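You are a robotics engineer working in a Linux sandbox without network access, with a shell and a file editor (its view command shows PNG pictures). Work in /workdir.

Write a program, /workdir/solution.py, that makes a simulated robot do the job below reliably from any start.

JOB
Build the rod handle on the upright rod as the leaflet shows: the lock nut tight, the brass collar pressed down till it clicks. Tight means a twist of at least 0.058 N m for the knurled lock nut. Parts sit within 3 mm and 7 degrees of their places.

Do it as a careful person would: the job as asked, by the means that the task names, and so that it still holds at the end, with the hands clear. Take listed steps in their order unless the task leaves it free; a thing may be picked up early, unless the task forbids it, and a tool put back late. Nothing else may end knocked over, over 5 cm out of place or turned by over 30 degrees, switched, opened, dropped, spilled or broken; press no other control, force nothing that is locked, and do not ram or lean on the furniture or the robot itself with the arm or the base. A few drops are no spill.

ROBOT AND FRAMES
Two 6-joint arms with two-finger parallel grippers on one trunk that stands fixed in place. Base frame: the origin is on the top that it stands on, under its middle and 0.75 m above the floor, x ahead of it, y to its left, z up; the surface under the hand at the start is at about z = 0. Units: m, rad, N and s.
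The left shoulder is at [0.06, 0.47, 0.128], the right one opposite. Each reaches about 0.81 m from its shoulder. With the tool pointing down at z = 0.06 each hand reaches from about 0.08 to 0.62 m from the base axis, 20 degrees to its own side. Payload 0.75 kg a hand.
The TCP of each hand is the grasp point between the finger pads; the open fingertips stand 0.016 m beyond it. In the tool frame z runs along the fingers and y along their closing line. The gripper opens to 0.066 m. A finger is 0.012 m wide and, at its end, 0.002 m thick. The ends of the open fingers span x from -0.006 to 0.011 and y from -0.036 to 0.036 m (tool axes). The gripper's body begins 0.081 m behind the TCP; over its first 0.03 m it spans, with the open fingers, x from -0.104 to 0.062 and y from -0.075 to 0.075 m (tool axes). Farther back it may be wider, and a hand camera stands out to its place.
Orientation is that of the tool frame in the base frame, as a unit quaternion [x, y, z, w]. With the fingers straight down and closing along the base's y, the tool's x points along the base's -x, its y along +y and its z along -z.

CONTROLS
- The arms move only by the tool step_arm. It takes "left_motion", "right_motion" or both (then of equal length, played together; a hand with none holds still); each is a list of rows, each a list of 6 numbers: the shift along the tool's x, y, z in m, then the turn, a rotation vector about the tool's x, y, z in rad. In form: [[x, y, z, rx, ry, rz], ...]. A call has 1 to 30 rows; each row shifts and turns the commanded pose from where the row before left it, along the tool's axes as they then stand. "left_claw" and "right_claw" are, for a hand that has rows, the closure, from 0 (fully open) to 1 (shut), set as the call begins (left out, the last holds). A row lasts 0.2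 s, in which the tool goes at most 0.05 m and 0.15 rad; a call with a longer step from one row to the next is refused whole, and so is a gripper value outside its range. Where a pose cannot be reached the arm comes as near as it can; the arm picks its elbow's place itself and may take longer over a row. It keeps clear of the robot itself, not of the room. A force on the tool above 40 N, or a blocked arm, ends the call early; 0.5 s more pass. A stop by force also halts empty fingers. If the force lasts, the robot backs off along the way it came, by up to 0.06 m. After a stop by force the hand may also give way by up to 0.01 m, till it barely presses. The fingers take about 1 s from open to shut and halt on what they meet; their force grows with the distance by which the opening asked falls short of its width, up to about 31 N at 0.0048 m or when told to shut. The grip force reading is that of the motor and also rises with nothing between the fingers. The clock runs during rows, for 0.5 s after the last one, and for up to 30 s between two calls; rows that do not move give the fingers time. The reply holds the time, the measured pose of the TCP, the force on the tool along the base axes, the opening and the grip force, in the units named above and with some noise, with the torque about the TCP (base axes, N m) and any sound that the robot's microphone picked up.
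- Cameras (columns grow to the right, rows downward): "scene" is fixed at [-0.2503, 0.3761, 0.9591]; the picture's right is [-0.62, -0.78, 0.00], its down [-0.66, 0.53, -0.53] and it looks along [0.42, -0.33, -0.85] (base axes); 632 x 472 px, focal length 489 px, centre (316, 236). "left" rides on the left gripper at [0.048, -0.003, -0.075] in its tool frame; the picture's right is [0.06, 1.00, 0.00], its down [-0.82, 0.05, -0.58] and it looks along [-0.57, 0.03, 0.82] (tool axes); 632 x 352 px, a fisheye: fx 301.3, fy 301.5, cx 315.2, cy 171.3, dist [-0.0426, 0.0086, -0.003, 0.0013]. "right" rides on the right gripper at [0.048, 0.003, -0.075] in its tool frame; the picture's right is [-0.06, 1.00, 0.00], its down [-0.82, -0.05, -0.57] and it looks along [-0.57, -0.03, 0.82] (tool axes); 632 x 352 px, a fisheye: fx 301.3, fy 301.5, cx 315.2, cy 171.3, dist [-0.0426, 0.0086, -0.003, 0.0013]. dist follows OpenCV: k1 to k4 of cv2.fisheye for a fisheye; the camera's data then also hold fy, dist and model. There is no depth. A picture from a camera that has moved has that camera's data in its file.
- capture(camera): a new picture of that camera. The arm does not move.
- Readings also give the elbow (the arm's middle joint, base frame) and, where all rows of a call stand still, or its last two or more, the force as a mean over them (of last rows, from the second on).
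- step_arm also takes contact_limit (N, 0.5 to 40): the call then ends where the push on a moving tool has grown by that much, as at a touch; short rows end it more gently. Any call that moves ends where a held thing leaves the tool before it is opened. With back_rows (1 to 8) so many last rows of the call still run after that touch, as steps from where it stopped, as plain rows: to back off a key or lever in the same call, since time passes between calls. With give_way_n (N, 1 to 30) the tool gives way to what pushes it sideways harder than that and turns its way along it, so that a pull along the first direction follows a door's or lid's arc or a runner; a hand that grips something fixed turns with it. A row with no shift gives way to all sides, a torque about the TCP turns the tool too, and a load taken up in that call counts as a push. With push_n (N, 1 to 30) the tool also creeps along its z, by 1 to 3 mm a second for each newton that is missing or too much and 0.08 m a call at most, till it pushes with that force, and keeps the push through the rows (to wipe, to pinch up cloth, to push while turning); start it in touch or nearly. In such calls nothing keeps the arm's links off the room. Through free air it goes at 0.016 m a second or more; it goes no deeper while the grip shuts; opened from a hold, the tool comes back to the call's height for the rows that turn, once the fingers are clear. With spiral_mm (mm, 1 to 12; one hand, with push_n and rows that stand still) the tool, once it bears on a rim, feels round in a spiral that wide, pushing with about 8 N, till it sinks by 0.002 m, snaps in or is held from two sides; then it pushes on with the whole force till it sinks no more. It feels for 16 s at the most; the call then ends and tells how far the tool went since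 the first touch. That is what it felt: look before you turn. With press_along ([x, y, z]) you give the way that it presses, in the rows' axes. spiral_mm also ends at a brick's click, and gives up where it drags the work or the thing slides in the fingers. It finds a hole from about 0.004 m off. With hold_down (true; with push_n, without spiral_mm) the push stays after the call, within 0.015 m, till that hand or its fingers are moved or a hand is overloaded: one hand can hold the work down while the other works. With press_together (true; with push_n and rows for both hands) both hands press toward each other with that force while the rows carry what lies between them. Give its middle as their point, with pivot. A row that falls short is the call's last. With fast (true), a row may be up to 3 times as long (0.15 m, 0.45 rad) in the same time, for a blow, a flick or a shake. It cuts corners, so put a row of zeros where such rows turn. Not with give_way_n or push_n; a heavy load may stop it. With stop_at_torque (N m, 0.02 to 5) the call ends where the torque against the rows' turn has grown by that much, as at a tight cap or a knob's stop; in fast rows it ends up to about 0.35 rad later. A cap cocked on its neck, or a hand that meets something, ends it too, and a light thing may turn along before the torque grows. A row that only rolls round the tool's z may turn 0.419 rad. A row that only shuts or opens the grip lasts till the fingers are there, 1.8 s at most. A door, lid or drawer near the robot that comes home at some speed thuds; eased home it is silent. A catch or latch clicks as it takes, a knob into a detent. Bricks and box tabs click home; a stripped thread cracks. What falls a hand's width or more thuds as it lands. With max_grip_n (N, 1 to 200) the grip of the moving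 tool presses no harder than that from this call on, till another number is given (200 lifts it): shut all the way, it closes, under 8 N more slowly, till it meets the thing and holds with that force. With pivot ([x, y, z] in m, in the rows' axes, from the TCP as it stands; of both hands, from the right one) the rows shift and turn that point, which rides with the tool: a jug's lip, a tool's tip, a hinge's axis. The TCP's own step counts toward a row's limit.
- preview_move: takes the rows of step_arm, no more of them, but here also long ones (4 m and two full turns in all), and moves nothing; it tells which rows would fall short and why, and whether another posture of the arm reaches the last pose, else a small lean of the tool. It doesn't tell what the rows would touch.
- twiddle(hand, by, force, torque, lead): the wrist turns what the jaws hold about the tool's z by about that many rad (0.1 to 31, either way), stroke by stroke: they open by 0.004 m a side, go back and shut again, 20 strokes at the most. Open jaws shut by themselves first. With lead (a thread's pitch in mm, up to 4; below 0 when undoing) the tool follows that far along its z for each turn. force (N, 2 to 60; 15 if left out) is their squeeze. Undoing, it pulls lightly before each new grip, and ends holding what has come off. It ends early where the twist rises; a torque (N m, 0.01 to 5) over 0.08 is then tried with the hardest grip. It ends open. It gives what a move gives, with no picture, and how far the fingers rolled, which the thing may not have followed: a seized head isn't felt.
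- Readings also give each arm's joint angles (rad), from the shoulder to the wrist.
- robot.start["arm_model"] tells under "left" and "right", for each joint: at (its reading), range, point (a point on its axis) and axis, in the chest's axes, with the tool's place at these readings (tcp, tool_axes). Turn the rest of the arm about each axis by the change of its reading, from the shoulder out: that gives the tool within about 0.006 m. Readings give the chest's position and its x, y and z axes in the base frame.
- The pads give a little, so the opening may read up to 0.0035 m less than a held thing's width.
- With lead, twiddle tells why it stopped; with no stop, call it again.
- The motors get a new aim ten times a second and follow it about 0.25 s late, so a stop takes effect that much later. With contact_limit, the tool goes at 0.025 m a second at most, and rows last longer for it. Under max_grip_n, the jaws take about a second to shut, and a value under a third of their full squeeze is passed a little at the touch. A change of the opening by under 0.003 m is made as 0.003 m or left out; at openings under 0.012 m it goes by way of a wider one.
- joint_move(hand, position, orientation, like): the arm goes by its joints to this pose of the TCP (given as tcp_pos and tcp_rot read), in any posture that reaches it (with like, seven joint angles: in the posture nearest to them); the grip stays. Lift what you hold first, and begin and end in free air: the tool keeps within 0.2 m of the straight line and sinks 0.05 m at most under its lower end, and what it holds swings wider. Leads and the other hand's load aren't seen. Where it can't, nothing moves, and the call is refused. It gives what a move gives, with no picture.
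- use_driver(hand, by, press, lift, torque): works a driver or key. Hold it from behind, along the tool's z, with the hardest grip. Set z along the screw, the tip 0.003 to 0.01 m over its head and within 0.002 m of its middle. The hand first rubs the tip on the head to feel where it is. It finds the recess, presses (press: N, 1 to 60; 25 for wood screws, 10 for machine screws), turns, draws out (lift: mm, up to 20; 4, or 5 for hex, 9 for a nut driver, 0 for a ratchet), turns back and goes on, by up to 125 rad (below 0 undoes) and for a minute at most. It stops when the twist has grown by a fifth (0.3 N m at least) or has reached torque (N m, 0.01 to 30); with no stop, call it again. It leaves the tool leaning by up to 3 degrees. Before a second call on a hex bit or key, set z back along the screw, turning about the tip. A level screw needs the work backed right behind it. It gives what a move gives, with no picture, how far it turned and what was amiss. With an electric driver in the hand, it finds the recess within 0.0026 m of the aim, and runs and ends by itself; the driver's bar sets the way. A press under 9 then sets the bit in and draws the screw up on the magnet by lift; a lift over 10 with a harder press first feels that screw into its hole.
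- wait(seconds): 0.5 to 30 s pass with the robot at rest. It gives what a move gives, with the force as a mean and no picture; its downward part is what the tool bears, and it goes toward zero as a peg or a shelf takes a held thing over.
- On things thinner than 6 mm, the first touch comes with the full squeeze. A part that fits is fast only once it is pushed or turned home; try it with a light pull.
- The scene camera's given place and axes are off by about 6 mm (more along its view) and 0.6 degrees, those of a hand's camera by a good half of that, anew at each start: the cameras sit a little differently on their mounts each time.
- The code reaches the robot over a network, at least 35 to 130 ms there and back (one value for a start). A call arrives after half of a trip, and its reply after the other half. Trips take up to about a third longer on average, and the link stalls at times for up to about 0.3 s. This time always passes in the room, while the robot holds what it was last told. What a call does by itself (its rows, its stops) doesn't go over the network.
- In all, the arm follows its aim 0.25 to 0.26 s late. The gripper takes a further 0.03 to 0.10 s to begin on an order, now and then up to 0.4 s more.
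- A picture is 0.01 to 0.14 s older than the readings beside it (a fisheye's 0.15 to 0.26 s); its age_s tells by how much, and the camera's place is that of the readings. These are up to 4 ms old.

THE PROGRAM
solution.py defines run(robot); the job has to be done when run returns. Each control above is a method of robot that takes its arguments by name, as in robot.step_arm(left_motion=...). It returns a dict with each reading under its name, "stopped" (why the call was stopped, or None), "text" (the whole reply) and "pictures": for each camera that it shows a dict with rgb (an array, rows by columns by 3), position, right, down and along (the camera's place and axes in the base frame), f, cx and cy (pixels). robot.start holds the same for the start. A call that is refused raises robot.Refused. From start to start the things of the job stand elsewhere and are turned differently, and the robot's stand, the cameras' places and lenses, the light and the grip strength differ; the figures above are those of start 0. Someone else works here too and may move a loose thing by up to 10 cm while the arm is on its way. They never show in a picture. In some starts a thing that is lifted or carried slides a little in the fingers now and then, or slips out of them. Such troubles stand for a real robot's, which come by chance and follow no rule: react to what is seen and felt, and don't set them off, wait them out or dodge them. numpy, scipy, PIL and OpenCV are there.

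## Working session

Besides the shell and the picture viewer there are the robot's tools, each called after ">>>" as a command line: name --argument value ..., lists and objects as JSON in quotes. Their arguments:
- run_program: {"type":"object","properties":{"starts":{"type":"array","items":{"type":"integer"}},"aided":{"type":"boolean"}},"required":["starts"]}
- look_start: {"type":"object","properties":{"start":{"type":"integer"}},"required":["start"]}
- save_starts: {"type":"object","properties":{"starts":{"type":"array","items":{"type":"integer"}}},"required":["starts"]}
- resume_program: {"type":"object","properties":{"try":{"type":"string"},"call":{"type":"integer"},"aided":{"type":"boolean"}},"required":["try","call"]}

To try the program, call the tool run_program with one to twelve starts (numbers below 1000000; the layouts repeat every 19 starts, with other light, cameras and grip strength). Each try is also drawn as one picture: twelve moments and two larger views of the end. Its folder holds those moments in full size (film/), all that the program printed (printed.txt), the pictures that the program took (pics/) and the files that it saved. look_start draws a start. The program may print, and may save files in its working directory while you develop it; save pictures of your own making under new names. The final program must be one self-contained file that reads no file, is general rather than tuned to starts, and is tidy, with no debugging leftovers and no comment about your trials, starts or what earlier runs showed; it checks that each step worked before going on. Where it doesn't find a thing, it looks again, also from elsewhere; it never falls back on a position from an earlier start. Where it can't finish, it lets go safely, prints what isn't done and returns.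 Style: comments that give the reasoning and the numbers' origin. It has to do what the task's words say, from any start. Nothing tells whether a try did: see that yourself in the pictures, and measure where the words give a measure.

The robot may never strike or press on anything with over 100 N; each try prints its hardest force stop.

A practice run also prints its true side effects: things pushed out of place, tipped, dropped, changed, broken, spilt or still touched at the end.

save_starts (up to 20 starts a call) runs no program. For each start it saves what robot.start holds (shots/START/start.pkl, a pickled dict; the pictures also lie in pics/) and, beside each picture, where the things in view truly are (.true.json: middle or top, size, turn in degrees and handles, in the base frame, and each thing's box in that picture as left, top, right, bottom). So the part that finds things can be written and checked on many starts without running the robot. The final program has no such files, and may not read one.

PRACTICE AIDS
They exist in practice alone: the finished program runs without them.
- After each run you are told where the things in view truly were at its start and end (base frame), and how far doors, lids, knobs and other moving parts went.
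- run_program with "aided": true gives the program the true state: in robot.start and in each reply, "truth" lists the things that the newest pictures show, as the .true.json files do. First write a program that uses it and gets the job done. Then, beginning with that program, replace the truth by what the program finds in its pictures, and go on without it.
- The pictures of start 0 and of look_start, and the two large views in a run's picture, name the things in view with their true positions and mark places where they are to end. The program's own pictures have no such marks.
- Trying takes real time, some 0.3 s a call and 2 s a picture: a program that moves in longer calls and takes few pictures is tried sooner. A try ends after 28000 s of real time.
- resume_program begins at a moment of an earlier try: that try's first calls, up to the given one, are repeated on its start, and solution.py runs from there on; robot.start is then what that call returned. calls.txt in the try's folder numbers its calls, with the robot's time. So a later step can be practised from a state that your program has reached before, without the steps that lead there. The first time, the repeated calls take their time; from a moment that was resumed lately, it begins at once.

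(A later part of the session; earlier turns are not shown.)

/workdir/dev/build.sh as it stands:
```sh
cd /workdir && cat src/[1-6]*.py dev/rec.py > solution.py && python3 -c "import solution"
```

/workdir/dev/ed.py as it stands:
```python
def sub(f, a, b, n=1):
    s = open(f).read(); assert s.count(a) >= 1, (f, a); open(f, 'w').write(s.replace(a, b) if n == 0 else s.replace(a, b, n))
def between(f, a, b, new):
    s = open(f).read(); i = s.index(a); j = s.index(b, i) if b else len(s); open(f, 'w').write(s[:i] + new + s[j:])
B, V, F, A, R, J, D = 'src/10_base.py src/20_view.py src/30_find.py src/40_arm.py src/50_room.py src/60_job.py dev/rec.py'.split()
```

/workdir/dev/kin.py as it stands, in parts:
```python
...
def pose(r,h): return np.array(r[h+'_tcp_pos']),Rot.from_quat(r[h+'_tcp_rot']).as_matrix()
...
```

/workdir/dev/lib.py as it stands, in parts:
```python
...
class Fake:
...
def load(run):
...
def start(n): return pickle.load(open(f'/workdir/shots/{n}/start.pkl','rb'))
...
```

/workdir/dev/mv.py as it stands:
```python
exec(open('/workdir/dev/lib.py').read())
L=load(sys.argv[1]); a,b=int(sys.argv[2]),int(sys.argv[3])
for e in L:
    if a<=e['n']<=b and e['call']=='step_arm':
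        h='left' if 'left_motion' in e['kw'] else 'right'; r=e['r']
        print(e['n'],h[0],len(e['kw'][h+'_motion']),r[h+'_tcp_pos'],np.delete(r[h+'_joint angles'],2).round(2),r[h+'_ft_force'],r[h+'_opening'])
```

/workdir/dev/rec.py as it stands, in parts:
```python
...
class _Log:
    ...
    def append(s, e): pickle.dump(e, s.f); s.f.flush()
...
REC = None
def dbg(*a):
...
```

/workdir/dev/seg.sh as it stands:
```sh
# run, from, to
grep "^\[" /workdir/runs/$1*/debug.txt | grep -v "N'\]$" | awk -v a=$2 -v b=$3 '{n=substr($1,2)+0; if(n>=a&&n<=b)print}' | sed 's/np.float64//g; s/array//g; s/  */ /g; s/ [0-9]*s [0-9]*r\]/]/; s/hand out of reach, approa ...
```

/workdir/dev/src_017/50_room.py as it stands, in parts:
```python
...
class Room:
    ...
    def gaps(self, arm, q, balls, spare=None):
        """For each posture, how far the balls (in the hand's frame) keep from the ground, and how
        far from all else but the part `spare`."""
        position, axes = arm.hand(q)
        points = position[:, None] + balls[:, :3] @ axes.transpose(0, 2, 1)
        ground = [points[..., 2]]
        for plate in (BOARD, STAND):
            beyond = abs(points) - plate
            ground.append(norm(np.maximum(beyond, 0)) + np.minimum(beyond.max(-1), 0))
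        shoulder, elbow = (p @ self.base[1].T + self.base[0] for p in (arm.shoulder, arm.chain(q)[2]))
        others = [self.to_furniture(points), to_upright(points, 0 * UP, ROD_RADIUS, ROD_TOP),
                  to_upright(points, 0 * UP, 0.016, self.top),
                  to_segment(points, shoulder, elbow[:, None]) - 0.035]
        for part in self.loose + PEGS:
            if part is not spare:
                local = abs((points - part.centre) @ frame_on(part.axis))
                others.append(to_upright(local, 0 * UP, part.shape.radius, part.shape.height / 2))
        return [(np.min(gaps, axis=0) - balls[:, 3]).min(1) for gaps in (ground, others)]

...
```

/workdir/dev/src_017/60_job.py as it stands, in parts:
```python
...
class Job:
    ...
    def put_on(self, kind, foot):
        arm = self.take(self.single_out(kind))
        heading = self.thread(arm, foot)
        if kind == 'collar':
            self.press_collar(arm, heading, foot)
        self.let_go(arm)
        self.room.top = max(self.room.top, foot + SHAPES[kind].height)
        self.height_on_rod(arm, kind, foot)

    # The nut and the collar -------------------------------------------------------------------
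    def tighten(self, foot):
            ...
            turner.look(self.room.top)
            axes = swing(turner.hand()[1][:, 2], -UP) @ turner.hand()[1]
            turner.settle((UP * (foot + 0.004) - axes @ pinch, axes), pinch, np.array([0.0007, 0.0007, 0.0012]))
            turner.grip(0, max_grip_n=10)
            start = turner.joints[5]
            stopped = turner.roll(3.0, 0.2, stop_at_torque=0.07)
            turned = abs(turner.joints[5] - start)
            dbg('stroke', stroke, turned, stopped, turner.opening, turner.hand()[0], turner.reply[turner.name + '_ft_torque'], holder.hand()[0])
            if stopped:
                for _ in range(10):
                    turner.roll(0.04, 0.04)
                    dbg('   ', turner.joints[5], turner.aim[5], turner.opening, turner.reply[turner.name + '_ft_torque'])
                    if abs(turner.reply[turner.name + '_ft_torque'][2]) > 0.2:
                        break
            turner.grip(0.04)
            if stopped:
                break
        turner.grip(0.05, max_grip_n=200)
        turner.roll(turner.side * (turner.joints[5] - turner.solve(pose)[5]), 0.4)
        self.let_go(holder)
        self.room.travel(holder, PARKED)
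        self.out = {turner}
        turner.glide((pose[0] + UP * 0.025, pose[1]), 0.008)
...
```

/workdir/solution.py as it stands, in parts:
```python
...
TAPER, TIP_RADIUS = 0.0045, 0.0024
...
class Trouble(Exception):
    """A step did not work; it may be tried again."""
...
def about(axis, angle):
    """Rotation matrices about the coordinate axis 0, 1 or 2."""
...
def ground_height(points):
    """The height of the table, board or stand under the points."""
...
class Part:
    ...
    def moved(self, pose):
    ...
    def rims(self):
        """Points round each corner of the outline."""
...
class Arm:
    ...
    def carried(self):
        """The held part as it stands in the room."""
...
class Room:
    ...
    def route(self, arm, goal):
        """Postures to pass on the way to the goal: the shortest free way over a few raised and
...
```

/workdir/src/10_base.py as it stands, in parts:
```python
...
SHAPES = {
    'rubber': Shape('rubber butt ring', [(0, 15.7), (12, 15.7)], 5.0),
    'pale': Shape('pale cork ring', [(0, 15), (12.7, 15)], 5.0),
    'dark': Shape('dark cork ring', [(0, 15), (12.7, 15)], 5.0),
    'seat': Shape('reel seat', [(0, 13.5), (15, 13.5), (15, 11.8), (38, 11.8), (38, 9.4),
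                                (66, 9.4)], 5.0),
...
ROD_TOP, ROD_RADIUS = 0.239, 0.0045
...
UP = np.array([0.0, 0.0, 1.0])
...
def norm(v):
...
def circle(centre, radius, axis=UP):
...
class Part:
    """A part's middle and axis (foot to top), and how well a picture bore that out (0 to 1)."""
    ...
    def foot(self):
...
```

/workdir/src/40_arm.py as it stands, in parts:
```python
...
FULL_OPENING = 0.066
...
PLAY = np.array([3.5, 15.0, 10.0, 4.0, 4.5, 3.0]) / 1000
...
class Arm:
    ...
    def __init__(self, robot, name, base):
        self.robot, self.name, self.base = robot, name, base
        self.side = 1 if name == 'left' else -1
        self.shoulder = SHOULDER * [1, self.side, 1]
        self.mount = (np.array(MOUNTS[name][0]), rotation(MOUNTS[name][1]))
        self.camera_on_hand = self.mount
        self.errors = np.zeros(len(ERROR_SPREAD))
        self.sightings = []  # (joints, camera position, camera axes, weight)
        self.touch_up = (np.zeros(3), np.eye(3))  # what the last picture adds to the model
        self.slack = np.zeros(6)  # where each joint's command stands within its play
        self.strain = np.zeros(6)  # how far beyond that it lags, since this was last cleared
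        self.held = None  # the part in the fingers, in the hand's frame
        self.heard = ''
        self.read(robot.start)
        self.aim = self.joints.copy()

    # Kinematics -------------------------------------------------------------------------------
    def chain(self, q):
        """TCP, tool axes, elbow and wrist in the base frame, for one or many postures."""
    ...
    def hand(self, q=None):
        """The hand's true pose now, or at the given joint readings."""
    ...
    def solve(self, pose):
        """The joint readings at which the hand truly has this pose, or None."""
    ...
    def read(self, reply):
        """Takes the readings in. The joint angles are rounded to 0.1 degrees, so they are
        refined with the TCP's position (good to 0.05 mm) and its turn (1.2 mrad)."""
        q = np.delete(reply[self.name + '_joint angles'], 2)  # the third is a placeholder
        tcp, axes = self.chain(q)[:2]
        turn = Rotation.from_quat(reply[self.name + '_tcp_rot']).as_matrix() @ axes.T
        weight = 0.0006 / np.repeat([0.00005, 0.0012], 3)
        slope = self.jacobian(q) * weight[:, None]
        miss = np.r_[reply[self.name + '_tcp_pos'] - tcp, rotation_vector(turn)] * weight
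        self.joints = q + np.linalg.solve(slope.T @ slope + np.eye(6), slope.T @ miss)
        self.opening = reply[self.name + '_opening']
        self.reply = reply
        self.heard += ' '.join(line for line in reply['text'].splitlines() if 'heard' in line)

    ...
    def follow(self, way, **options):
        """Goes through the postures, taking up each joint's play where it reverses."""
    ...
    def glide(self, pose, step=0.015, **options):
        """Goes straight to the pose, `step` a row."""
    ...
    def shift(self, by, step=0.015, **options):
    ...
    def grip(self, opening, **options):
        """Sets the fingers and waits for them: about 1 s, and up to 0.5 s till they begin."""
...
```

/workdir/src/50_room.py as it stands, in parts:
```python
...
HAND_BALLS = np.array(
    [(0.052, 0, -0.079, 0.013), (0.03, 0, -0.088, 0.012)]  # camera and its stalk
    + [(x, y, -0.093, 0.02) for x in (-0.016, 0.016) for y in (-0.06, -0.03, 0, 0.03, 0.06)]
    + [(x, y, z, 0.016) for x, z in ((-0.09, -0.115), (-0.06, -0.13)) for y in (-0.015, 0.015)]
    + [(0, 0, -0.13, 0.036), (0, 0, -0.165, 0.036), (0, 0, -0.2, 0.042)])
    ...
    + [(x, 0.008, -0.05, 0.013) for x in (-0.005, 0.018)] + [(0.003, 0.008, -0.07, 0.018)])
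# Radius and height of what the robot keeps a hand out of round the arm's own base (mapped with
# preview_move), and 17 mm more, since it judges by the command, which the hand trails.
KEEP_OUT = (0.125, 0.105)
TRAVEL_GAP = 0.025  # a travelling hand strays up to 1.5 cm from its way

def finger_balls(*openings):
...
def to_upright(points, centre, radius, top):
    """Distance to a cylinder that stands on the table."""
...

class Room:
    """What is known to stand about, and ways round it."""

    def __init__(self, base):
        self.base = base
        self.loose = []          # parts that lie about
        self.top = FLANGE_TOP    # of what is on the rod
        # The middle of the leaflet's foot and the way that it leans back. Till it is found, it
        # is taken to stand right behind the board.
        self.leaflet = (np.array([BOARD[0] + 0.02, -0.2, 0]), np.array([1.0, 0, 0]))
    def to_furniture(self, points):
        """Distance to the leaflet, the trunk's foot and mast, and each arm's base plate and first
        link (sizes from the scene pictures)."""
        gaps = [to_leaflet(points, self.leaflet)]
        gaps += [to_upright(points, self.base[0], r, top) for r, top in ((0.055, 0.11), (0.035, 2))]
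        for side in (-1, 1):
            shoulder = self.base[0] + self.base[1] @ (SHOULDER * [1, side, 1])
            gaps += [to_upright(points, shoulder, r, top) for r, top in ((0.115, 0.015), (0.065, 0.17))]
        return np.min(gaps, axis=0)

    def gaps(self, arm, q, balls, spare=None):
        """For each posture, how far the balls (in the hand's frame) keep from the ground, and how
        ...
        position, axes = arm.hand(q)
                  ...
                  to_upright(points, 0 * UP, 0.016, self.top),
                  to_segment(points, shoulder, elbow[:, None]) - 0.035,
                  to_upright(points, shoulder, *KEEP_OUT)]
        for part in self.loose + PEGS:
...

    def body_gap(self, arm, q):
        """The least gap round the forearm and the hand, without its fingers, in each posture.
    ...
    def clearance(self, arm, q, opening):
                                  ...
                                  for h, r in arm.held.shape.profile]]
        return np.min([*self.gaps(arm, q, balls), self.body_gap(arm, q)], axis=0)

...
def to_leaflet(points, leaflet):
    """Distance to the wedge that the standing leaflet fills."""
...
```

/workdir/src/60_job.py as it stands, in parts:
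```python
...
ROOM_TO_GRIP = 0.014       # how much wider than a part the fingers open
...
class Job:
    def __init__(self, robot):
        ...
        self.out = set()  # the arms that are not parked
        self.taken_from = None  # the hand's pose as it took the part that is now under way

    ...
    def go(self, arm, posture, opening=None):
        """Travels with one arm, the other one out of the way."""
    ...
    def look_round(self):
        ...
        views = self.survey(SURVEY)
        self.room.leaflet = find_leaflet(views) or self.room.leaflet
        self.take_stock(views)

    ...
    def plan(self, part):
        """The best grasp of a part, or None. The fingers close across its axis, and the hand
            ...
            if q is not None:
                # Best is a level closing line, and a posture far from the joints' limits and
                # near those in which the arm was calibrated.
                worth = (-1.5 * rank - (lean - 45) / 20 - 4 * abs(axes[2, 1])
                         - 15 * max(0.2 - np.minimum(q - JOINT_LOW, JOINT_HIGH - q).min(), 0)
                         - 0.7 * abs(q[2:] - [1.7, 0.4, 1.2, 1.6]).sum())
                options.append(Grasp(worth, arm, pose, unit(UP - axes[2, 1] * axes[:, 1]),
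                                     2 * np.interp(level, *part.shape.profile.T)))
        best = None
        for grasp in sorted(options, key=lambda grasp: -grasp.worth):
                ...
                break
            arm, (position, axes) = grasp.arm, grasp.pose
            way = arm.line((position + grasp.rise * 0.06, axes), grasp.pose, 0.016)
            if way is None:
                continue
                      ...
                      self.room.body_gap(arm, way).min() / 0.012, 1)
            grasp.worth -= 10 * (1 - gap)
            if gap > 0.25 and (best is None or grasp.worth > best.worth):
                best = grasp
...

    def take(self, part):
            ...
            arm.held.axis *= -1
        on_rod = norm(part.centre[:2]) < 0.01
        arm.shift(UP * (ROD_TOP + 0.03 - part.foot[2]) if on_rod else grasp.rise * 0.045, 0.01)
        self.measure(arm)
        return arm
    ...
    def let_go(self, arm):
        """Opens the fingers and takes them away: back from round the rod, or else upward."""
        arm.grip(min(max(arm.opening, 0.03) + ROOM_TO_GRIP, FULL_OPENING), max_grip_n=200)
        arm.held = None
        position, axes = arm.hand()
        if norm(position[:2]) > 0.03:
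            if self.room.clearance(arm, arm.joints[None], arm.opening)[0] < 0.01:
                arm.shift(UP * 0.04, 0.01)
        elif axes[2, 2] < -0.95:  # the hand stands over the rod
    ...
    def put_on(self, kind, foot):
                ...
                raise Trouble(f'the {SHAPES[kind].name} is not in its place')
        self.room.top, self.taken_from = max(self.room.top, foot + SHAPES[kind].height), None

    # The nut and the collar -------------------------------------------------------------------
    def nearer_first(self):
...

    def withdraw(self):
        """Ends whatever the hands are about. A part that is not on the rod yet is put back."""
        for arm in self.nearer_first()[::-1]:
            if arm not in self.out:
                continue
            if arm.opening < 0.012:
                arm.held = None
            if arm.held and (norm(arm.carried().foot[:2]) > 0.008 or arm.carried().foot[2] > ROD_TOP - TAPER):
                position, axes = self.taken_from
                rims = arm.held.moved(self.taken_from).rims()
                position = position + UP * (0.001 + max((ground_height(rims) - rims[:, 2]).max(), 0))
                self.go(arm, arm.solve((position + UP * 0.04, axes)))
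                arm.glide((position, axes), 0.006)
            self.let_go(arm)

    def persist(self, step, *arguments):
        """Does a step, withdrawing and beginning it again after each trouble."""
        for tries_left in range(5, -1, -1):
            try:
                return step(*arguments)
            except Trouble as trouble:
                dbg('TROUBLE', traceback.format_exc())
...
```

```bash
cd /workdir && grep -h "   foot" runs/024_*/debug.txt | sed 's/.*foot *\[ *//; s/\] *\[/ /; s/[],]//g' | awk '$3<120{printf "(%s %s %d | %d %d %d) ", $1,$2,$3,$4,$5,$6}'; echo; python3 dev/mv.py 024_start52 537 548 | cut -c1-110; sh dev/seg.sh 024_start52 535 548;  python3 dev/mv.py 024_start52 598 608 | cut -c1-110; sh dev/seg.sh 024_start52 598 608; python3 dev/mv.py 024_start44 500 512 | cut -c1-110; sh dev/seg.sh 024_start44 504 512
```

```text
(-0.1 -0.3 37 | 0 0 5) (0.2 -0.3 52 | 0 0 5) (0. 0.5 66 | 0 -4 5) (0.2 0.1 78 | -2 -3 5) (1.3 0.2 88 | 1 0 5) (-0. 0.5 103 | 0 -2 5) (0.4 -0. 118 | 0 1 6) (1.8 -0.1 41 | 4 -3 7) (0.7 -0.2 53 | 2 -4 4) (0. 1.4 67 | -1 0 6) (0.4 -0.7 75 | 0 0 5) (0.1 -0.1 90 | 0 -2 5) (0.1 -0.1 103 | 2 -5 6) (-0.1 -0.4 115 | 1 -2 5) (-0.1 -0.4 40 | 0 -5 5) (-0.5 0.1 51 | 0 -3 5) (-0.2 0.5 63 | 1 -5 5) (-0.6 0.1 74 | 0 -2 6) (0.1 -0. 90 | 0 -2 7) (-0.1 0.6 103 | 0 -4 6) (-0.2 0.4 117 | 1 -5 6) (0.3 0.3 40 | 1 -7 6) (-0.2 -0.5 51 | 1 0 8) (-0.1 -0.4 64 | 2 -1 6) (0.2 -0.7 78 | 2 4 7) (0.4 -0.1 88 | -1 -3 6) (0.1 -0.3 102 | 0 0 5) (-0.2 0.2 113 | 4 2 6) (-0.3 -1.1 52 | 0 11 15) (-0. -0.4 53 | 0 2 7) (-0.3 -0.7 65 | 0 0 6) (0.1 -0.2 83 | -1 -2 4) (0. 0.5 88 | 2 0 8) (-0.4 -0.3 108 | 1 2 8) (-0.1 -1. 115 | 2 1 6) (-0.6 0.1 54 | 0 -2 5) (-0.9 -0. 67 | 2 -3 5) (-0.2 -0.3 75 | 1 -3 6) (-0.7 0.4 91 | 3 -2 6) (-1.1 0.1 104 | 2 -1 6) (0.2 0.5 114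 | 0 -2 7) (0. 0.3 38 | 1 -1 4) (0.1 0.5 68 | -1 -1 6) (0.1 -0.4 66 | 1 1 5) (0.1 -0.7 78 | 0 0 6) (0.2 0.1 89 | 0 -2 5) (-0.2 -0. 101 | 0 -2 4) (-0. -0.1 113 | 0 1 6) 
537 r 1 [0.1817, -0.05, 0.1786] [ 1.29  0.28  1.36 -0.01  1.52 -0.59] [4.2, 10.9, 2.0] 0.04
538 r 1 [0.1827, -0.0494, 0.1794] [ 1.29  0.28  1.36 -0.01  1.51 -0.59] [-0.7, -2.4, -4.1] 0.04
539 r 1 [0.1836, -0.0489, 0.1798] [ 1.29  0.28  1.36 -0.01  1.51 -0.59] [-0.1, -1.4, -5.1] 0.04
540 r 5 [0.1841, -0.0488, 0.1803] [ 1.29  0.28  1.35 -0.01  1.51 -0.6 ] [-0.2, 2.7, 0.3] 0.0268
541 r 15 [0.1839, -0.0486, 0.1806] [ 1.29  0.28  1.35 -0.01  1.51  2.4 ] [1.4, 4.8, 0.4] 0.0267
542 r 5 [0.1842, -0.0472, 0.1806] [ 1.29  0.28  1.35 -0.01  1.5   2.4 ] [2.4, 8.4, 0.4] 0.0397
543 r 8 [0.1851, -0.0472, 0.1813] [ 1.29  0.28  1.35 -0.01  1.5  -0.58] [1.8, 4.2, -0.6] 0.0397
546 r 1 [0.1826, -0.0514, 0.1768] [ 1.29  0.28  1.37 -0.01  1.51 -0.6 ] [3.8, 11.9, 2.5] 0.0397
547 r 1 [0.1818, -0.0512, 0.1768] [ 1.29  0.28  1.37 -0.01  1.51 -0.59] [0.4, -2.0, -4.8] 0.0397
548 r 1 [0.1818, -0.0507, 0.1772] [ 1.29  0.28  1.37 -0.01  1.51 -0.59] [2.5, 4.8, -2.4] 0.0397
[536] look right matches 194 corr [ 0.9 -0.4 -0.3] [0.07 0.17 0.11]
[539] settle 1.9 [ 0.1 -0.2 -0.9]
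[541] stroke 2.4000394418391022 None 0.0267 [-0.41, 0.2, 0.01]
[545] look right matches 197 corr [ 0.6 -0.6 0.2] [0.01 0.14 0.12]
[548] settle OFF 3.6 [-1.8 -2.4 -3.1]
[548] TROUBLE Traceback (most recent call last):
598 r 1 [0.1833, -0.049, 0.1779] [ 1.29  0.29  1.35 -0.    1.52 -0.6 ] [3.8, 13.4, 3.7] 0.0404
599 r 1 [0.1847, -0.0483, 0.1788] [ 1.29  0.29  1.35 -0.01  1.51 -0.59] [-0.2, 0.9, -4.8] 0.0404
600 r 5 [0.1834, -0.0466, 0.1791] [ 1.29  0.29  1.35 -0.01  1.51 -0.59] [1.6, 11.8, 0.4] 0.0274
601 r 15 [0.1849, -0.0495, 0.1795] [ 1.29  0.29  1.35 -0.01  1.52  2.4 ] [-0.1, 0.6, 0.1] 0.0276
602 r 5 [0.1856, -0.0469, 0.18] [ 1.29  0.29  1.35 -0.01  1.5   2.4 ] [2.3, 8.3, -0.8] 0.0396
603 r 8 [0.1865, -0.0466, 0.1832] [ 1.28  0.28  1.34 -0.01  1.51 -0.58] [2.8, 6.9, -0.3] 0.0396
606 r 1 [0.1831, -0.052, 0.1753] [ 1.29  0.28  1.37 -0.01  1.51 -0.59] [3.6, 11.5, 0.1] 0.0396
607 r 1 [0.1827, -0.0495, 0.1755] [ 1.29  0.28  1.37 -0.01  1.5  -0.59] [2.1, 7.3, -2.0] 0.0396
608 r 1 [0.1827, -0.0487, 0.1757] [ 1.29  0.28  1.37 -0.01  1.5  -0.59] [3.4, 9.9, 2.0] 0.0396
[599] settle 1.3 [ 1. 0.3 -1.3]
[601] stroke 2.401913987499961 None 0.0276 [-0.39, 0.11, -0.02]
[605] look right matches 182 corr [ 0.5 -1.1 -0.2] [0.03 0.14 0.09]
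[608] settle OFF 4.7 [-0.8 -0.9 -4.8]
[608] TROUBLE Traceback (most recent call last):
500 l 1 [0.1835, 0.0046, 0.1857] [1.29 0.46 1.06 0.05 1.64 2.39] [-1.7, 1.8, -8.4] 0.0398
501 l 5 [0.1828, 0.0041, 0.1872] [1.29 0.46 1.06 0.06 1.65 2.39] [1.0, -10.3, 0.6] 0.0265
502 l 15 [0.1834, 0.0042, 0.1898] [ 1.29  0.46  1.05  0.05  1.65 -0.61] [3.4, -13.0, 2.8] 0.0265
503 l 5 [0.1849, 0.0043, 0.1905] [ 1.29  0.46  1.05  0.05  1.65 -0.61] [0.6, -2.8, -1.5] 0.0394
504 l 8 [0.1854, 0.0045, 0.1915] [1.29 0.46 1.05 0.05 1.65 2.39] [1.6, -6.0, -0.3] 0.0394
507 l 1 [0.1809, 0.0057, 0.1854] [1.29 0.46 1.07 0.06 1.64 2.4 ] [0.7, -1.7, 4.2] 0.0394
508 l 1 [0.181, 0.0049, 0.1816] [1.29 0.46 1.07 0.06 1.64 2.4 ] [-2.7, 5.4, 0.9] 0.0394
509 l 1 [0.1829, 0.0018, 0.1851] [1.29 0.46 1.06 0.06 1.64 2.4 ] [-2.4, 6.3, -6.4] 0.0394
510 l 1 [0.1834, 0.0047, 0.1821] [1.29 0.46 1.07 0.06 1.64 2.4 ] [4.4, -17.7, 3.3] 0.0394
511 l 1 [0.1822, 0.0047, 0.1823] [1.29 0.46 1.07 0.06 1.64 2.4 ] [1.8, -6.2, -4.2] 0.0394
512 l 1 [0.181, 0.0041, 0.1824] [1.29 0.46 1.07 0.06 1.64 2.4 ] [1.2, -3.7, -2.9] 0.0394
[506] look left matches 161 corr [ 0.6 1.1 -1.2] [ 0.13 -0.02 -0.05]
[512] settle OFF 4.9 [-1.8 -0.7 -3.8]
[512] TROUBLE Traceback (most recent call last):
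```

```bash
cd /workdir && cat > /tmp/e.py <<'EOF'
exec(open('dev/ed.py').read())
sub(A,'''        self.read(robot.start)
        self.aim = self.joints.copy()
''','''        self.aim = self.lead = np.zeros(6)  # the joints' commands, and those less the readings
        self.read(robot.start)
        self._begin_anew()
''')
sub(A,'''        self.opening = reply[self.name + '_opening']
''','''        # Given time, the joints creep on through their play.
        self.slack = np.clip(self.slack + self.aim - self.joints - self.lead, -PLAY, PLAY)
        self.lead = self.aim - self.joints
        self.opening = reply[self.name + '_opening']
''')
sub(A,'''        if stopped:
            self.aim, self.slack = self.joints.copy(), np.zeros(6)
        return stopped
''','''        if stopped:
            self._begin_anew()
        return stopped

    def _begin_anew(self):
        self.aim, self.lead, self.slack = self.joints, np.zeros(6), np.zeros(6)
''')
between(R,"# Radius and height of what the robot keeps","TRAVEL_GAP =","""# Parts of the robot as upright cylinders (radius, height), from the scene pictures.
TRUNK, ARM_BASE = ((0.055, 0.11), (0.035, 2)), ((0.11, 0.015), (0.065, 0.17))
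# What the robot keeps a hand out of round an arm's base (mapped with preview_move, to 15 mm).
KEEP_OUT = ((0.108, 0.09), (0.07, 0.17))
""")
sub(R,'''        gaps = [to_leaflet(points, self.leaflet)]
        gaps += [to_upright(points, self.base[0], r, top) for r, top in ((0.055, 0.11), (0.035, 2))]
''','''        gaps = [to_leaflet(points, self.leaflet)]
        gaps += [to_upright(points, self.base[0], *size) for size in TRUNK]
''')
sub(R,"[to_upright(points, shoulder, r, top) for r, top in ((0.115, 0.015), (0.065, 0.17))]","[to_upright(points, shoulder, *size) for size in ARM_BASE]")
between(R,'''        """Distance to the leaflet, the trunk's foot''',"        gaps = [to_leaflet",'''        """Distance to the leaflet, the trunk and the arms' bases."""\n''')
sub(R,'''elbow[:, None]) - 0.035,
                  to_upright(points, shoulder, *KEEP_OUT)]''','''elbow[:, None]) - 0.035]''')
sub(R,'''class Room:
''','''def leeway(arm, q):
    """For each posture, how far the hand is from where the robot refuses to go for fear of meeting
    itself. The robot judges that by its own readings, not by where the hand truly is."""
    tcp, axes = arm.chain(q)[:2]
    balls = np.r_[HAND_BALLS, finger_balls(0.044)]
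    points = tcp[:, None] + balls[:, :3] @ axes.transpose(0, 2, 1)
    gaps = [to_upright(points, centre, *size) - balls[:, 3]
            for centre, sizes in ((0 * UP, TRUNK), (arm.shoulder, KEEP_OUT)) for size in sizes]
    return np.min(gaps, axis=(0, 2))


def lift(arm, by):
    """Raises the hand. Where the robot refuses that, it goes away from its body as well."""
    position, axes = arm.hand()
    try:
        arm.glide((position + by, axes), 0.01)
    except Trouble:
        ways = [arm.solve((place, axes)) for place in circle(position + by, 0.03)]
        ways = np.array([q for q in ways if q is not None])
        if leeway(arm, arm.joints[None])[0] > TRAVEL_GAP or not len(ways):
            raise
        arm.follow([ways[leeway(arm, ways).argmax()]])


class Room:
''')
sub(R,"self.body_gap(arm, q)], axis=0)","self.body_gap(arm, q), leeway(arm, q)], axis=0)")
sub(J,'''            grasp.worth -= 10 * (1 - gap)
''','''            # A command leads the hand by up to 1 cm, so 25 mm of leeway are safe.
            grasp.worth -= 10 * (1 - gap) + 300 * max(0.025 - leeway(arm, way).min(), 0)
''')
sub(J,'''                         - 0.7 * abs(q[2:] - [1.7, 0.4, 1.2, 1.6]).sum())
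''','''                         - 0.7 * abs(q[2:] - [1.7, 0.4, 1.2, 1.6]).sum()
                         - 3 * sum(norm(pose[0] - place) < 0.02 and axes[:, 2] @ turn[:, 2] > 0.95
                                   for place, turn in self.tried))
''')
sub(J,'''                # Best is a level closing line, and a posture far from the joints' limits and
                # near those in which the arm was calibrated.
''','''                # Best is a level closing line, a posture far from the joints' limits and near
                # those in which the arm was calibrated, and a grasp unlike any that has failed.
''')
sub(J,'''        self.taken_from = None  # the hand''','''        self.tried = []  # the poses of the grasps tried on the part that is now under way
        self.taken_from = None  # the hand''')
sub(J,"as it took the part that is now under way","as it took that part")
sub(J,'''        arm, (position, axes) = grasp.arm, grasp.pose
        self.go(''','''        arm, (position, axes) = grasp.arm, grasp.pose
        self.tried.append(grasp.pose)
        self.go(''')
sub(J,'''        self.room.top, self.taken_from = max(self.room.top, foot + SHAPES[kind].height), None
''','''        self.room.top = max(self.room.top, foot + SHAPES[kind].height)
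        self.tried, self.taken_from = [], None
''')
sub(J,'''        on_rod = norm(part.centre[:2]) < 0.01
        arm.shift(UP * (ROD_TOP + 0.03 - part.foot[2]) if on_rod else grasp.rise * 0.045, 0.01)
''','''        if norm(part.centre[:2]) < 0.01:  # it is on the rod
            arm.shift(UP * (ROD_TOP + 0.03 - part.foot[2]), 0.01)
        else:
            lift(arm, grasp.rise * 0.045)
''')
sub(J,'''arm.opening)[0] < 0.01:
                arm.shift(UP * 0.04, 0.01)''','''arm.opening)[0] < 0.015:
                lift(arm, UP * 0.04)''')
sub(J,'''        arm.grip(min(max(arm.opening, 0.03) + ROOM_TO_GRIP, FULL_OPENING), max_grip_n=200)
''','''        arm.grip(max(arm.opening, 0.03 + ROOM_TO_GRIP), max_grip_n=200)
''')
sub('dev/c4.py',"{hd}')","{hd} lee {leeway(g.arm,g.arm.solve(g.pose)[None])*1e3//1}')")
EOF
python3 /tmp/e.py; python3 dev/c4.py | grep -v "^[0-9]" | sed 's/  */ /g' | grep -v "tilt [1-9]" | cut -c1-200
cat > dev/f7.py <<'EOF'
exec(open('/workdir/dev/lib.py').read()); exec(open('/workdir/src/60_job.py').read())
def restore(path):
    job=Job(Fake(start(0))); n,s=pickle.load(open(path,'rb'))
    for a,d in zip(job.arms,s['arms']): a.__dict__.update(d)
    job.room.__dict__.update(s['room']); job.room.loose=[Part(*p) for p in s['room']['loose']]; return job
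if __name__=='__main__':
  for run in sys.argv[1:]:
    f=sorted(glob.glob(f'runs/{run}/state*.pkl'),key=lambda f:int(f.split('state')[1][:-4])); job=restore(f[1])
    print(run,job.room.base[0],[a.errors[12:15] for a in job.arms])
    for p in job.room.loose:
        if p.centre[0]<-0.12 or abs(p.centre[1])>0.29:
            g=job.plan(p); q=g and g.arm.solve(g.pose)[None]
            print('  ',p.kind,p.centre.round(3),g and f'{g.worth:.1f} z {g.pose[1][:,2].round(1)} q {q[0].round(1)} gaps {(np.r_[np.ravel(job.room.gaps(g.arm,q,finger_balls(g.width,g.width+0.014),p)),job.room.body_gap(g.arm,q),leeway(g.arm,q)]*1e3).round()}')
EOF
python3 dev/f7.py 024_start39 024_start40 024_start41 024_start51 | sed 's/  */ /g'
```

```text
 pale [-0.098 0.326 0.0063] tilt 0 left worth -6.5 lean 45 lvl 2.0 z [-0.18 0.68 -0.71] roll 0.00 q [1.4 0.2 2.3 0. 1.4 0. ] gaps [ 2.4 26.5 6.5] -1.92 lee [28.]
 pale [-0.107 0.133 0.0163] tilt 0 left worth -4.5 lean 45 lvl 2.0 z [-0.68 -0.18 -0.71] roll 0.00 q [1.2 0.5 1.8 0.9 1.2 1. ] gaps [ 2.4 10.7 9.8] -1.92 lee [18.]
 pale [-0.092 0.327 0.0063] tilt 0 left worth -5.8 lean 45 lvl 2.0 z [ 0.5 0.5 -0.71] roll 0.00 q [ 1.9 0.2 2.4 -0.4 1.3 -0.3] gaps [ 2.4 11.6 16.5] -1.92 lee [13.]
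 collar [-0.095 -0.12 0.0145] tilt 0 right worth -3.9 lean 45 lvl 3.5 z [ 0.5 -0.5 -0.71] roll 0.00 q [ 1.8 0.4 2. -0.4 1.5 -0.4] gaps [ 3.9 5.5 28. ] 1.92 lee [30.]
 pale [-0.154 0.053 0.0063] tilt 0 left worth -3.6 lean 45 lvl 2.0 z [ 0.61 -0.35 -0.71] roll 0.00 q [ 2.1 0.3 2.2 -1. 1. -0.8] gaps [ 2.4 25. 16.5] -1.92 lee [23.]
 pale [-0.16 0.181 0.0063] tilt 0 left worth -8.4 lean 45 lvl 2.0 z [ 0.18 -0.68 -0.71] roll 0.00 q [ 1.9 0.2 2.5 -2. 0.4 -0.7] gaps [ 2.4 11.4 16.5] -1.92 lee [11.]
024_start39 [-0.184 -0.024 0. ] [array([0.0003, 0.0251, 0.0009]), array([ 0.0025, 0.0211, -0.0015])]
 pale [-0.127 0.12 0.014] -1.4 z [-0.2 -0.2 -1. ] q [1.4 0.1 2.2 0.4 0.7 1.3] gaps [ 3. 36. 57. 37.]
 pale [0.16 0.314 0.007] -1.1 z [-0.7 -0.3 -0.7] q [0.2 0.6 1.7 0.4 1.6 0.4] gaps [ 3. 114. 17. 190.]
 dark [-0.162 0.205 0.007] -2.3 z [ 0.6 0.4 -0.7] q [ 2. 0.4 1.9 -0.4 1.5 -0.4] gaps [ 3. 42. 17. 31.]
 pale [-0.098 0.326 0.007] -6.3 z [-0.2 0.7 -0.7] q [1.3 0.2 2.3 0. 1.4 0. ] gaps [ 3. 3. 7. 31.]
024_start40 [-0.174 -0.012 0. ] [array([-0.0087, 0.0135, -0.001 ]), array([-0.0118, 0.0121, -0.0003])]
 rubber [-0.144 0.327 0.006] -2.0 z [ 0.2 0.7 -0.7] q [ 1.8 0.2 2.3 -0. 1.4 -0.1] gaps [ 3. 15. 17. 25.]
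 pale [-0.152 0.225 0.007] -2.1 z [ 0.4 0.6 -0.7] q [ 1.9 0.4 2. -0.2 1.5 -0.3] gaps [ 3. 56. 17. 38.]
024_start41 [-0.176 0.002 0. ] [array([-0.0105, -0.0023, 0.001 ]), array([-0.0009, -0.0004, -0. ])]
 pale [-0.156 -0.16 0.007] -2.5 z [ 0.7 -0.1 -0.7] q [ 2.1 0.4 2. -0.6 1.3 -0.6] gaps [ 3. 38. 17. 28.]
 pale [-0.151 0.327 0.007] -1.9 z [ 0.2 0.7 -0.7] q [1.7 0.2 2.3 0. 1.4 0. ] gaps [ 3. 31. 17. 27.]
 collar [-0.161 -0.233 0.004] -2.0 z [ 0.4 -0.6 -0.7] q [ 1.9 0.4 2. -0.1 1.5 -0.1] gaps [ 2. 21. 16. 35.]
024_start51 [-0.174 0.092 0. ] [array([0.0005, 0.0068, 0.0005]), array([-0.0173, 0.0075, -0.0008])]
 pale [-0.16 0.181 0.007] -5.7 z [-0.2 -0.7 -0.7] q [1.5 0.1 2.5 2.3 0.3 0.5] gaps [ 3. 24. 17. 23.]
 pale [-0.154 0.29 0.007] -1.9 z [-0.7 -0.2 -0.7] q [1.2 0.1 2.5 1.1 0.9 0.6] gaps [ 3. 22. 17. 75.]
```

```bash
cd /workdir && cat > /tmp/e.py <<'EOF'
exec(open('dev/ed.py').read())
between(R,"# What the robot keeps a hand out of","TRAVEL_GAP =","""# What the robot itself keeps a hand out of round them (mapped with preview_move, to 15 mm).
TRUNK_ZONE, BASE_ZONE = ((0.05, 0.11), (0.03, 2)), ((0.108, 0.09), (0.07, 0.17))
""")
sub(R,'''            for centre, sizes in ((0 * UP, TRUNK), (arm.shoulder, KEEP_OUT)) for size in sizes]''',
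'''            for centre, zone in ((0 * UP, TRUNK_ZONE), (arm.shoulder, BASE_ZONE)) for size in zone]''')
sub(J,'''        self.room.leaflet = find_leaflet''','''        self.room.base = (np.mean([arm.base[0] + arm.errors[12:15] for arm in self.arms], axis=0),
                          self.room.base[1])
        self.room.leaflet = find_leaflet''')
between(J,"    def withdraw(self):","    def persist(",'''    def withdraw(self):
        """Ends whatever the hands are about. A part that is not on the rod yet is put back."""
        for arm in self.nearer_first()[::-1]:
            if arm.held:
                arm.grip(0)  # the fingers shut if the part has slipped out
                foot = arm.carried().foot
                if arm.opening > 0.012 and (norm(foot[:2]) > 0.008 or foot[2] > ROD_TOP - TAPER):
                    self.put_back(arm)
            if arm in self.out:
                self.let_go(arm)

    def put_back(self, arm):
        position, axes = self.taken_from
        part = arm.held.moved(self.taken_from)
        sunk = (ground_height(part.rims()) - part.rims()[:, 2]).max()  # if it has slid
        position = position + UP * (0.001 + max(sunk, 0))
        self.go(arm, arm.solve((position + UP * 0.04, axes)))
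        arm.glide((position, axes), 0.006)
        self.room.loose.append(part)

''')
EOF
python3 /tmp/e.py; cat > dev/drop.py <<'EOF'

_rng = None; _dropped = set(); _plan = {}
_travel = Room.travel
def travel(self, arm, goal, **k):
    global _rng
    if _rng is None:
        _rng = np.random.default_rng(int(abs(REC.start['left_tcp_pos'][0] + 7 * REC.start['right_tcp_pos'][1]) * 1e5))
        for kind in _rng.choice(['rubber', 'pale', 'dark', 'seat', 'hood', 'nut', 'cone', 'collar'], 3, replace=False): _plan[kind] = _rng.choice([0.02, 0.3, 0.6])
        dbg('DROPPLAN', _plan)
    if arm.held and arm.held.kind in _plan:
        t = _plan.pop(arm.held.kind); c = self.route(arm, goal)
        arm.follow([c[0] + (c[1] - c[0]) * (t if len(c) == 2 else min(1, 2 * t))])
        dbg('DROP', arm.held.kind, arm.carried().foot)
        arm.grip(0.04); arm.grip(0)
        raise Trouble('simulated drop')
    _travel(self, arm, goal, **k)
Room.travel = travel
EOF
sh dev/build.sh; cat dev/drop.py >> solution.py
```

```text
(no output)
```

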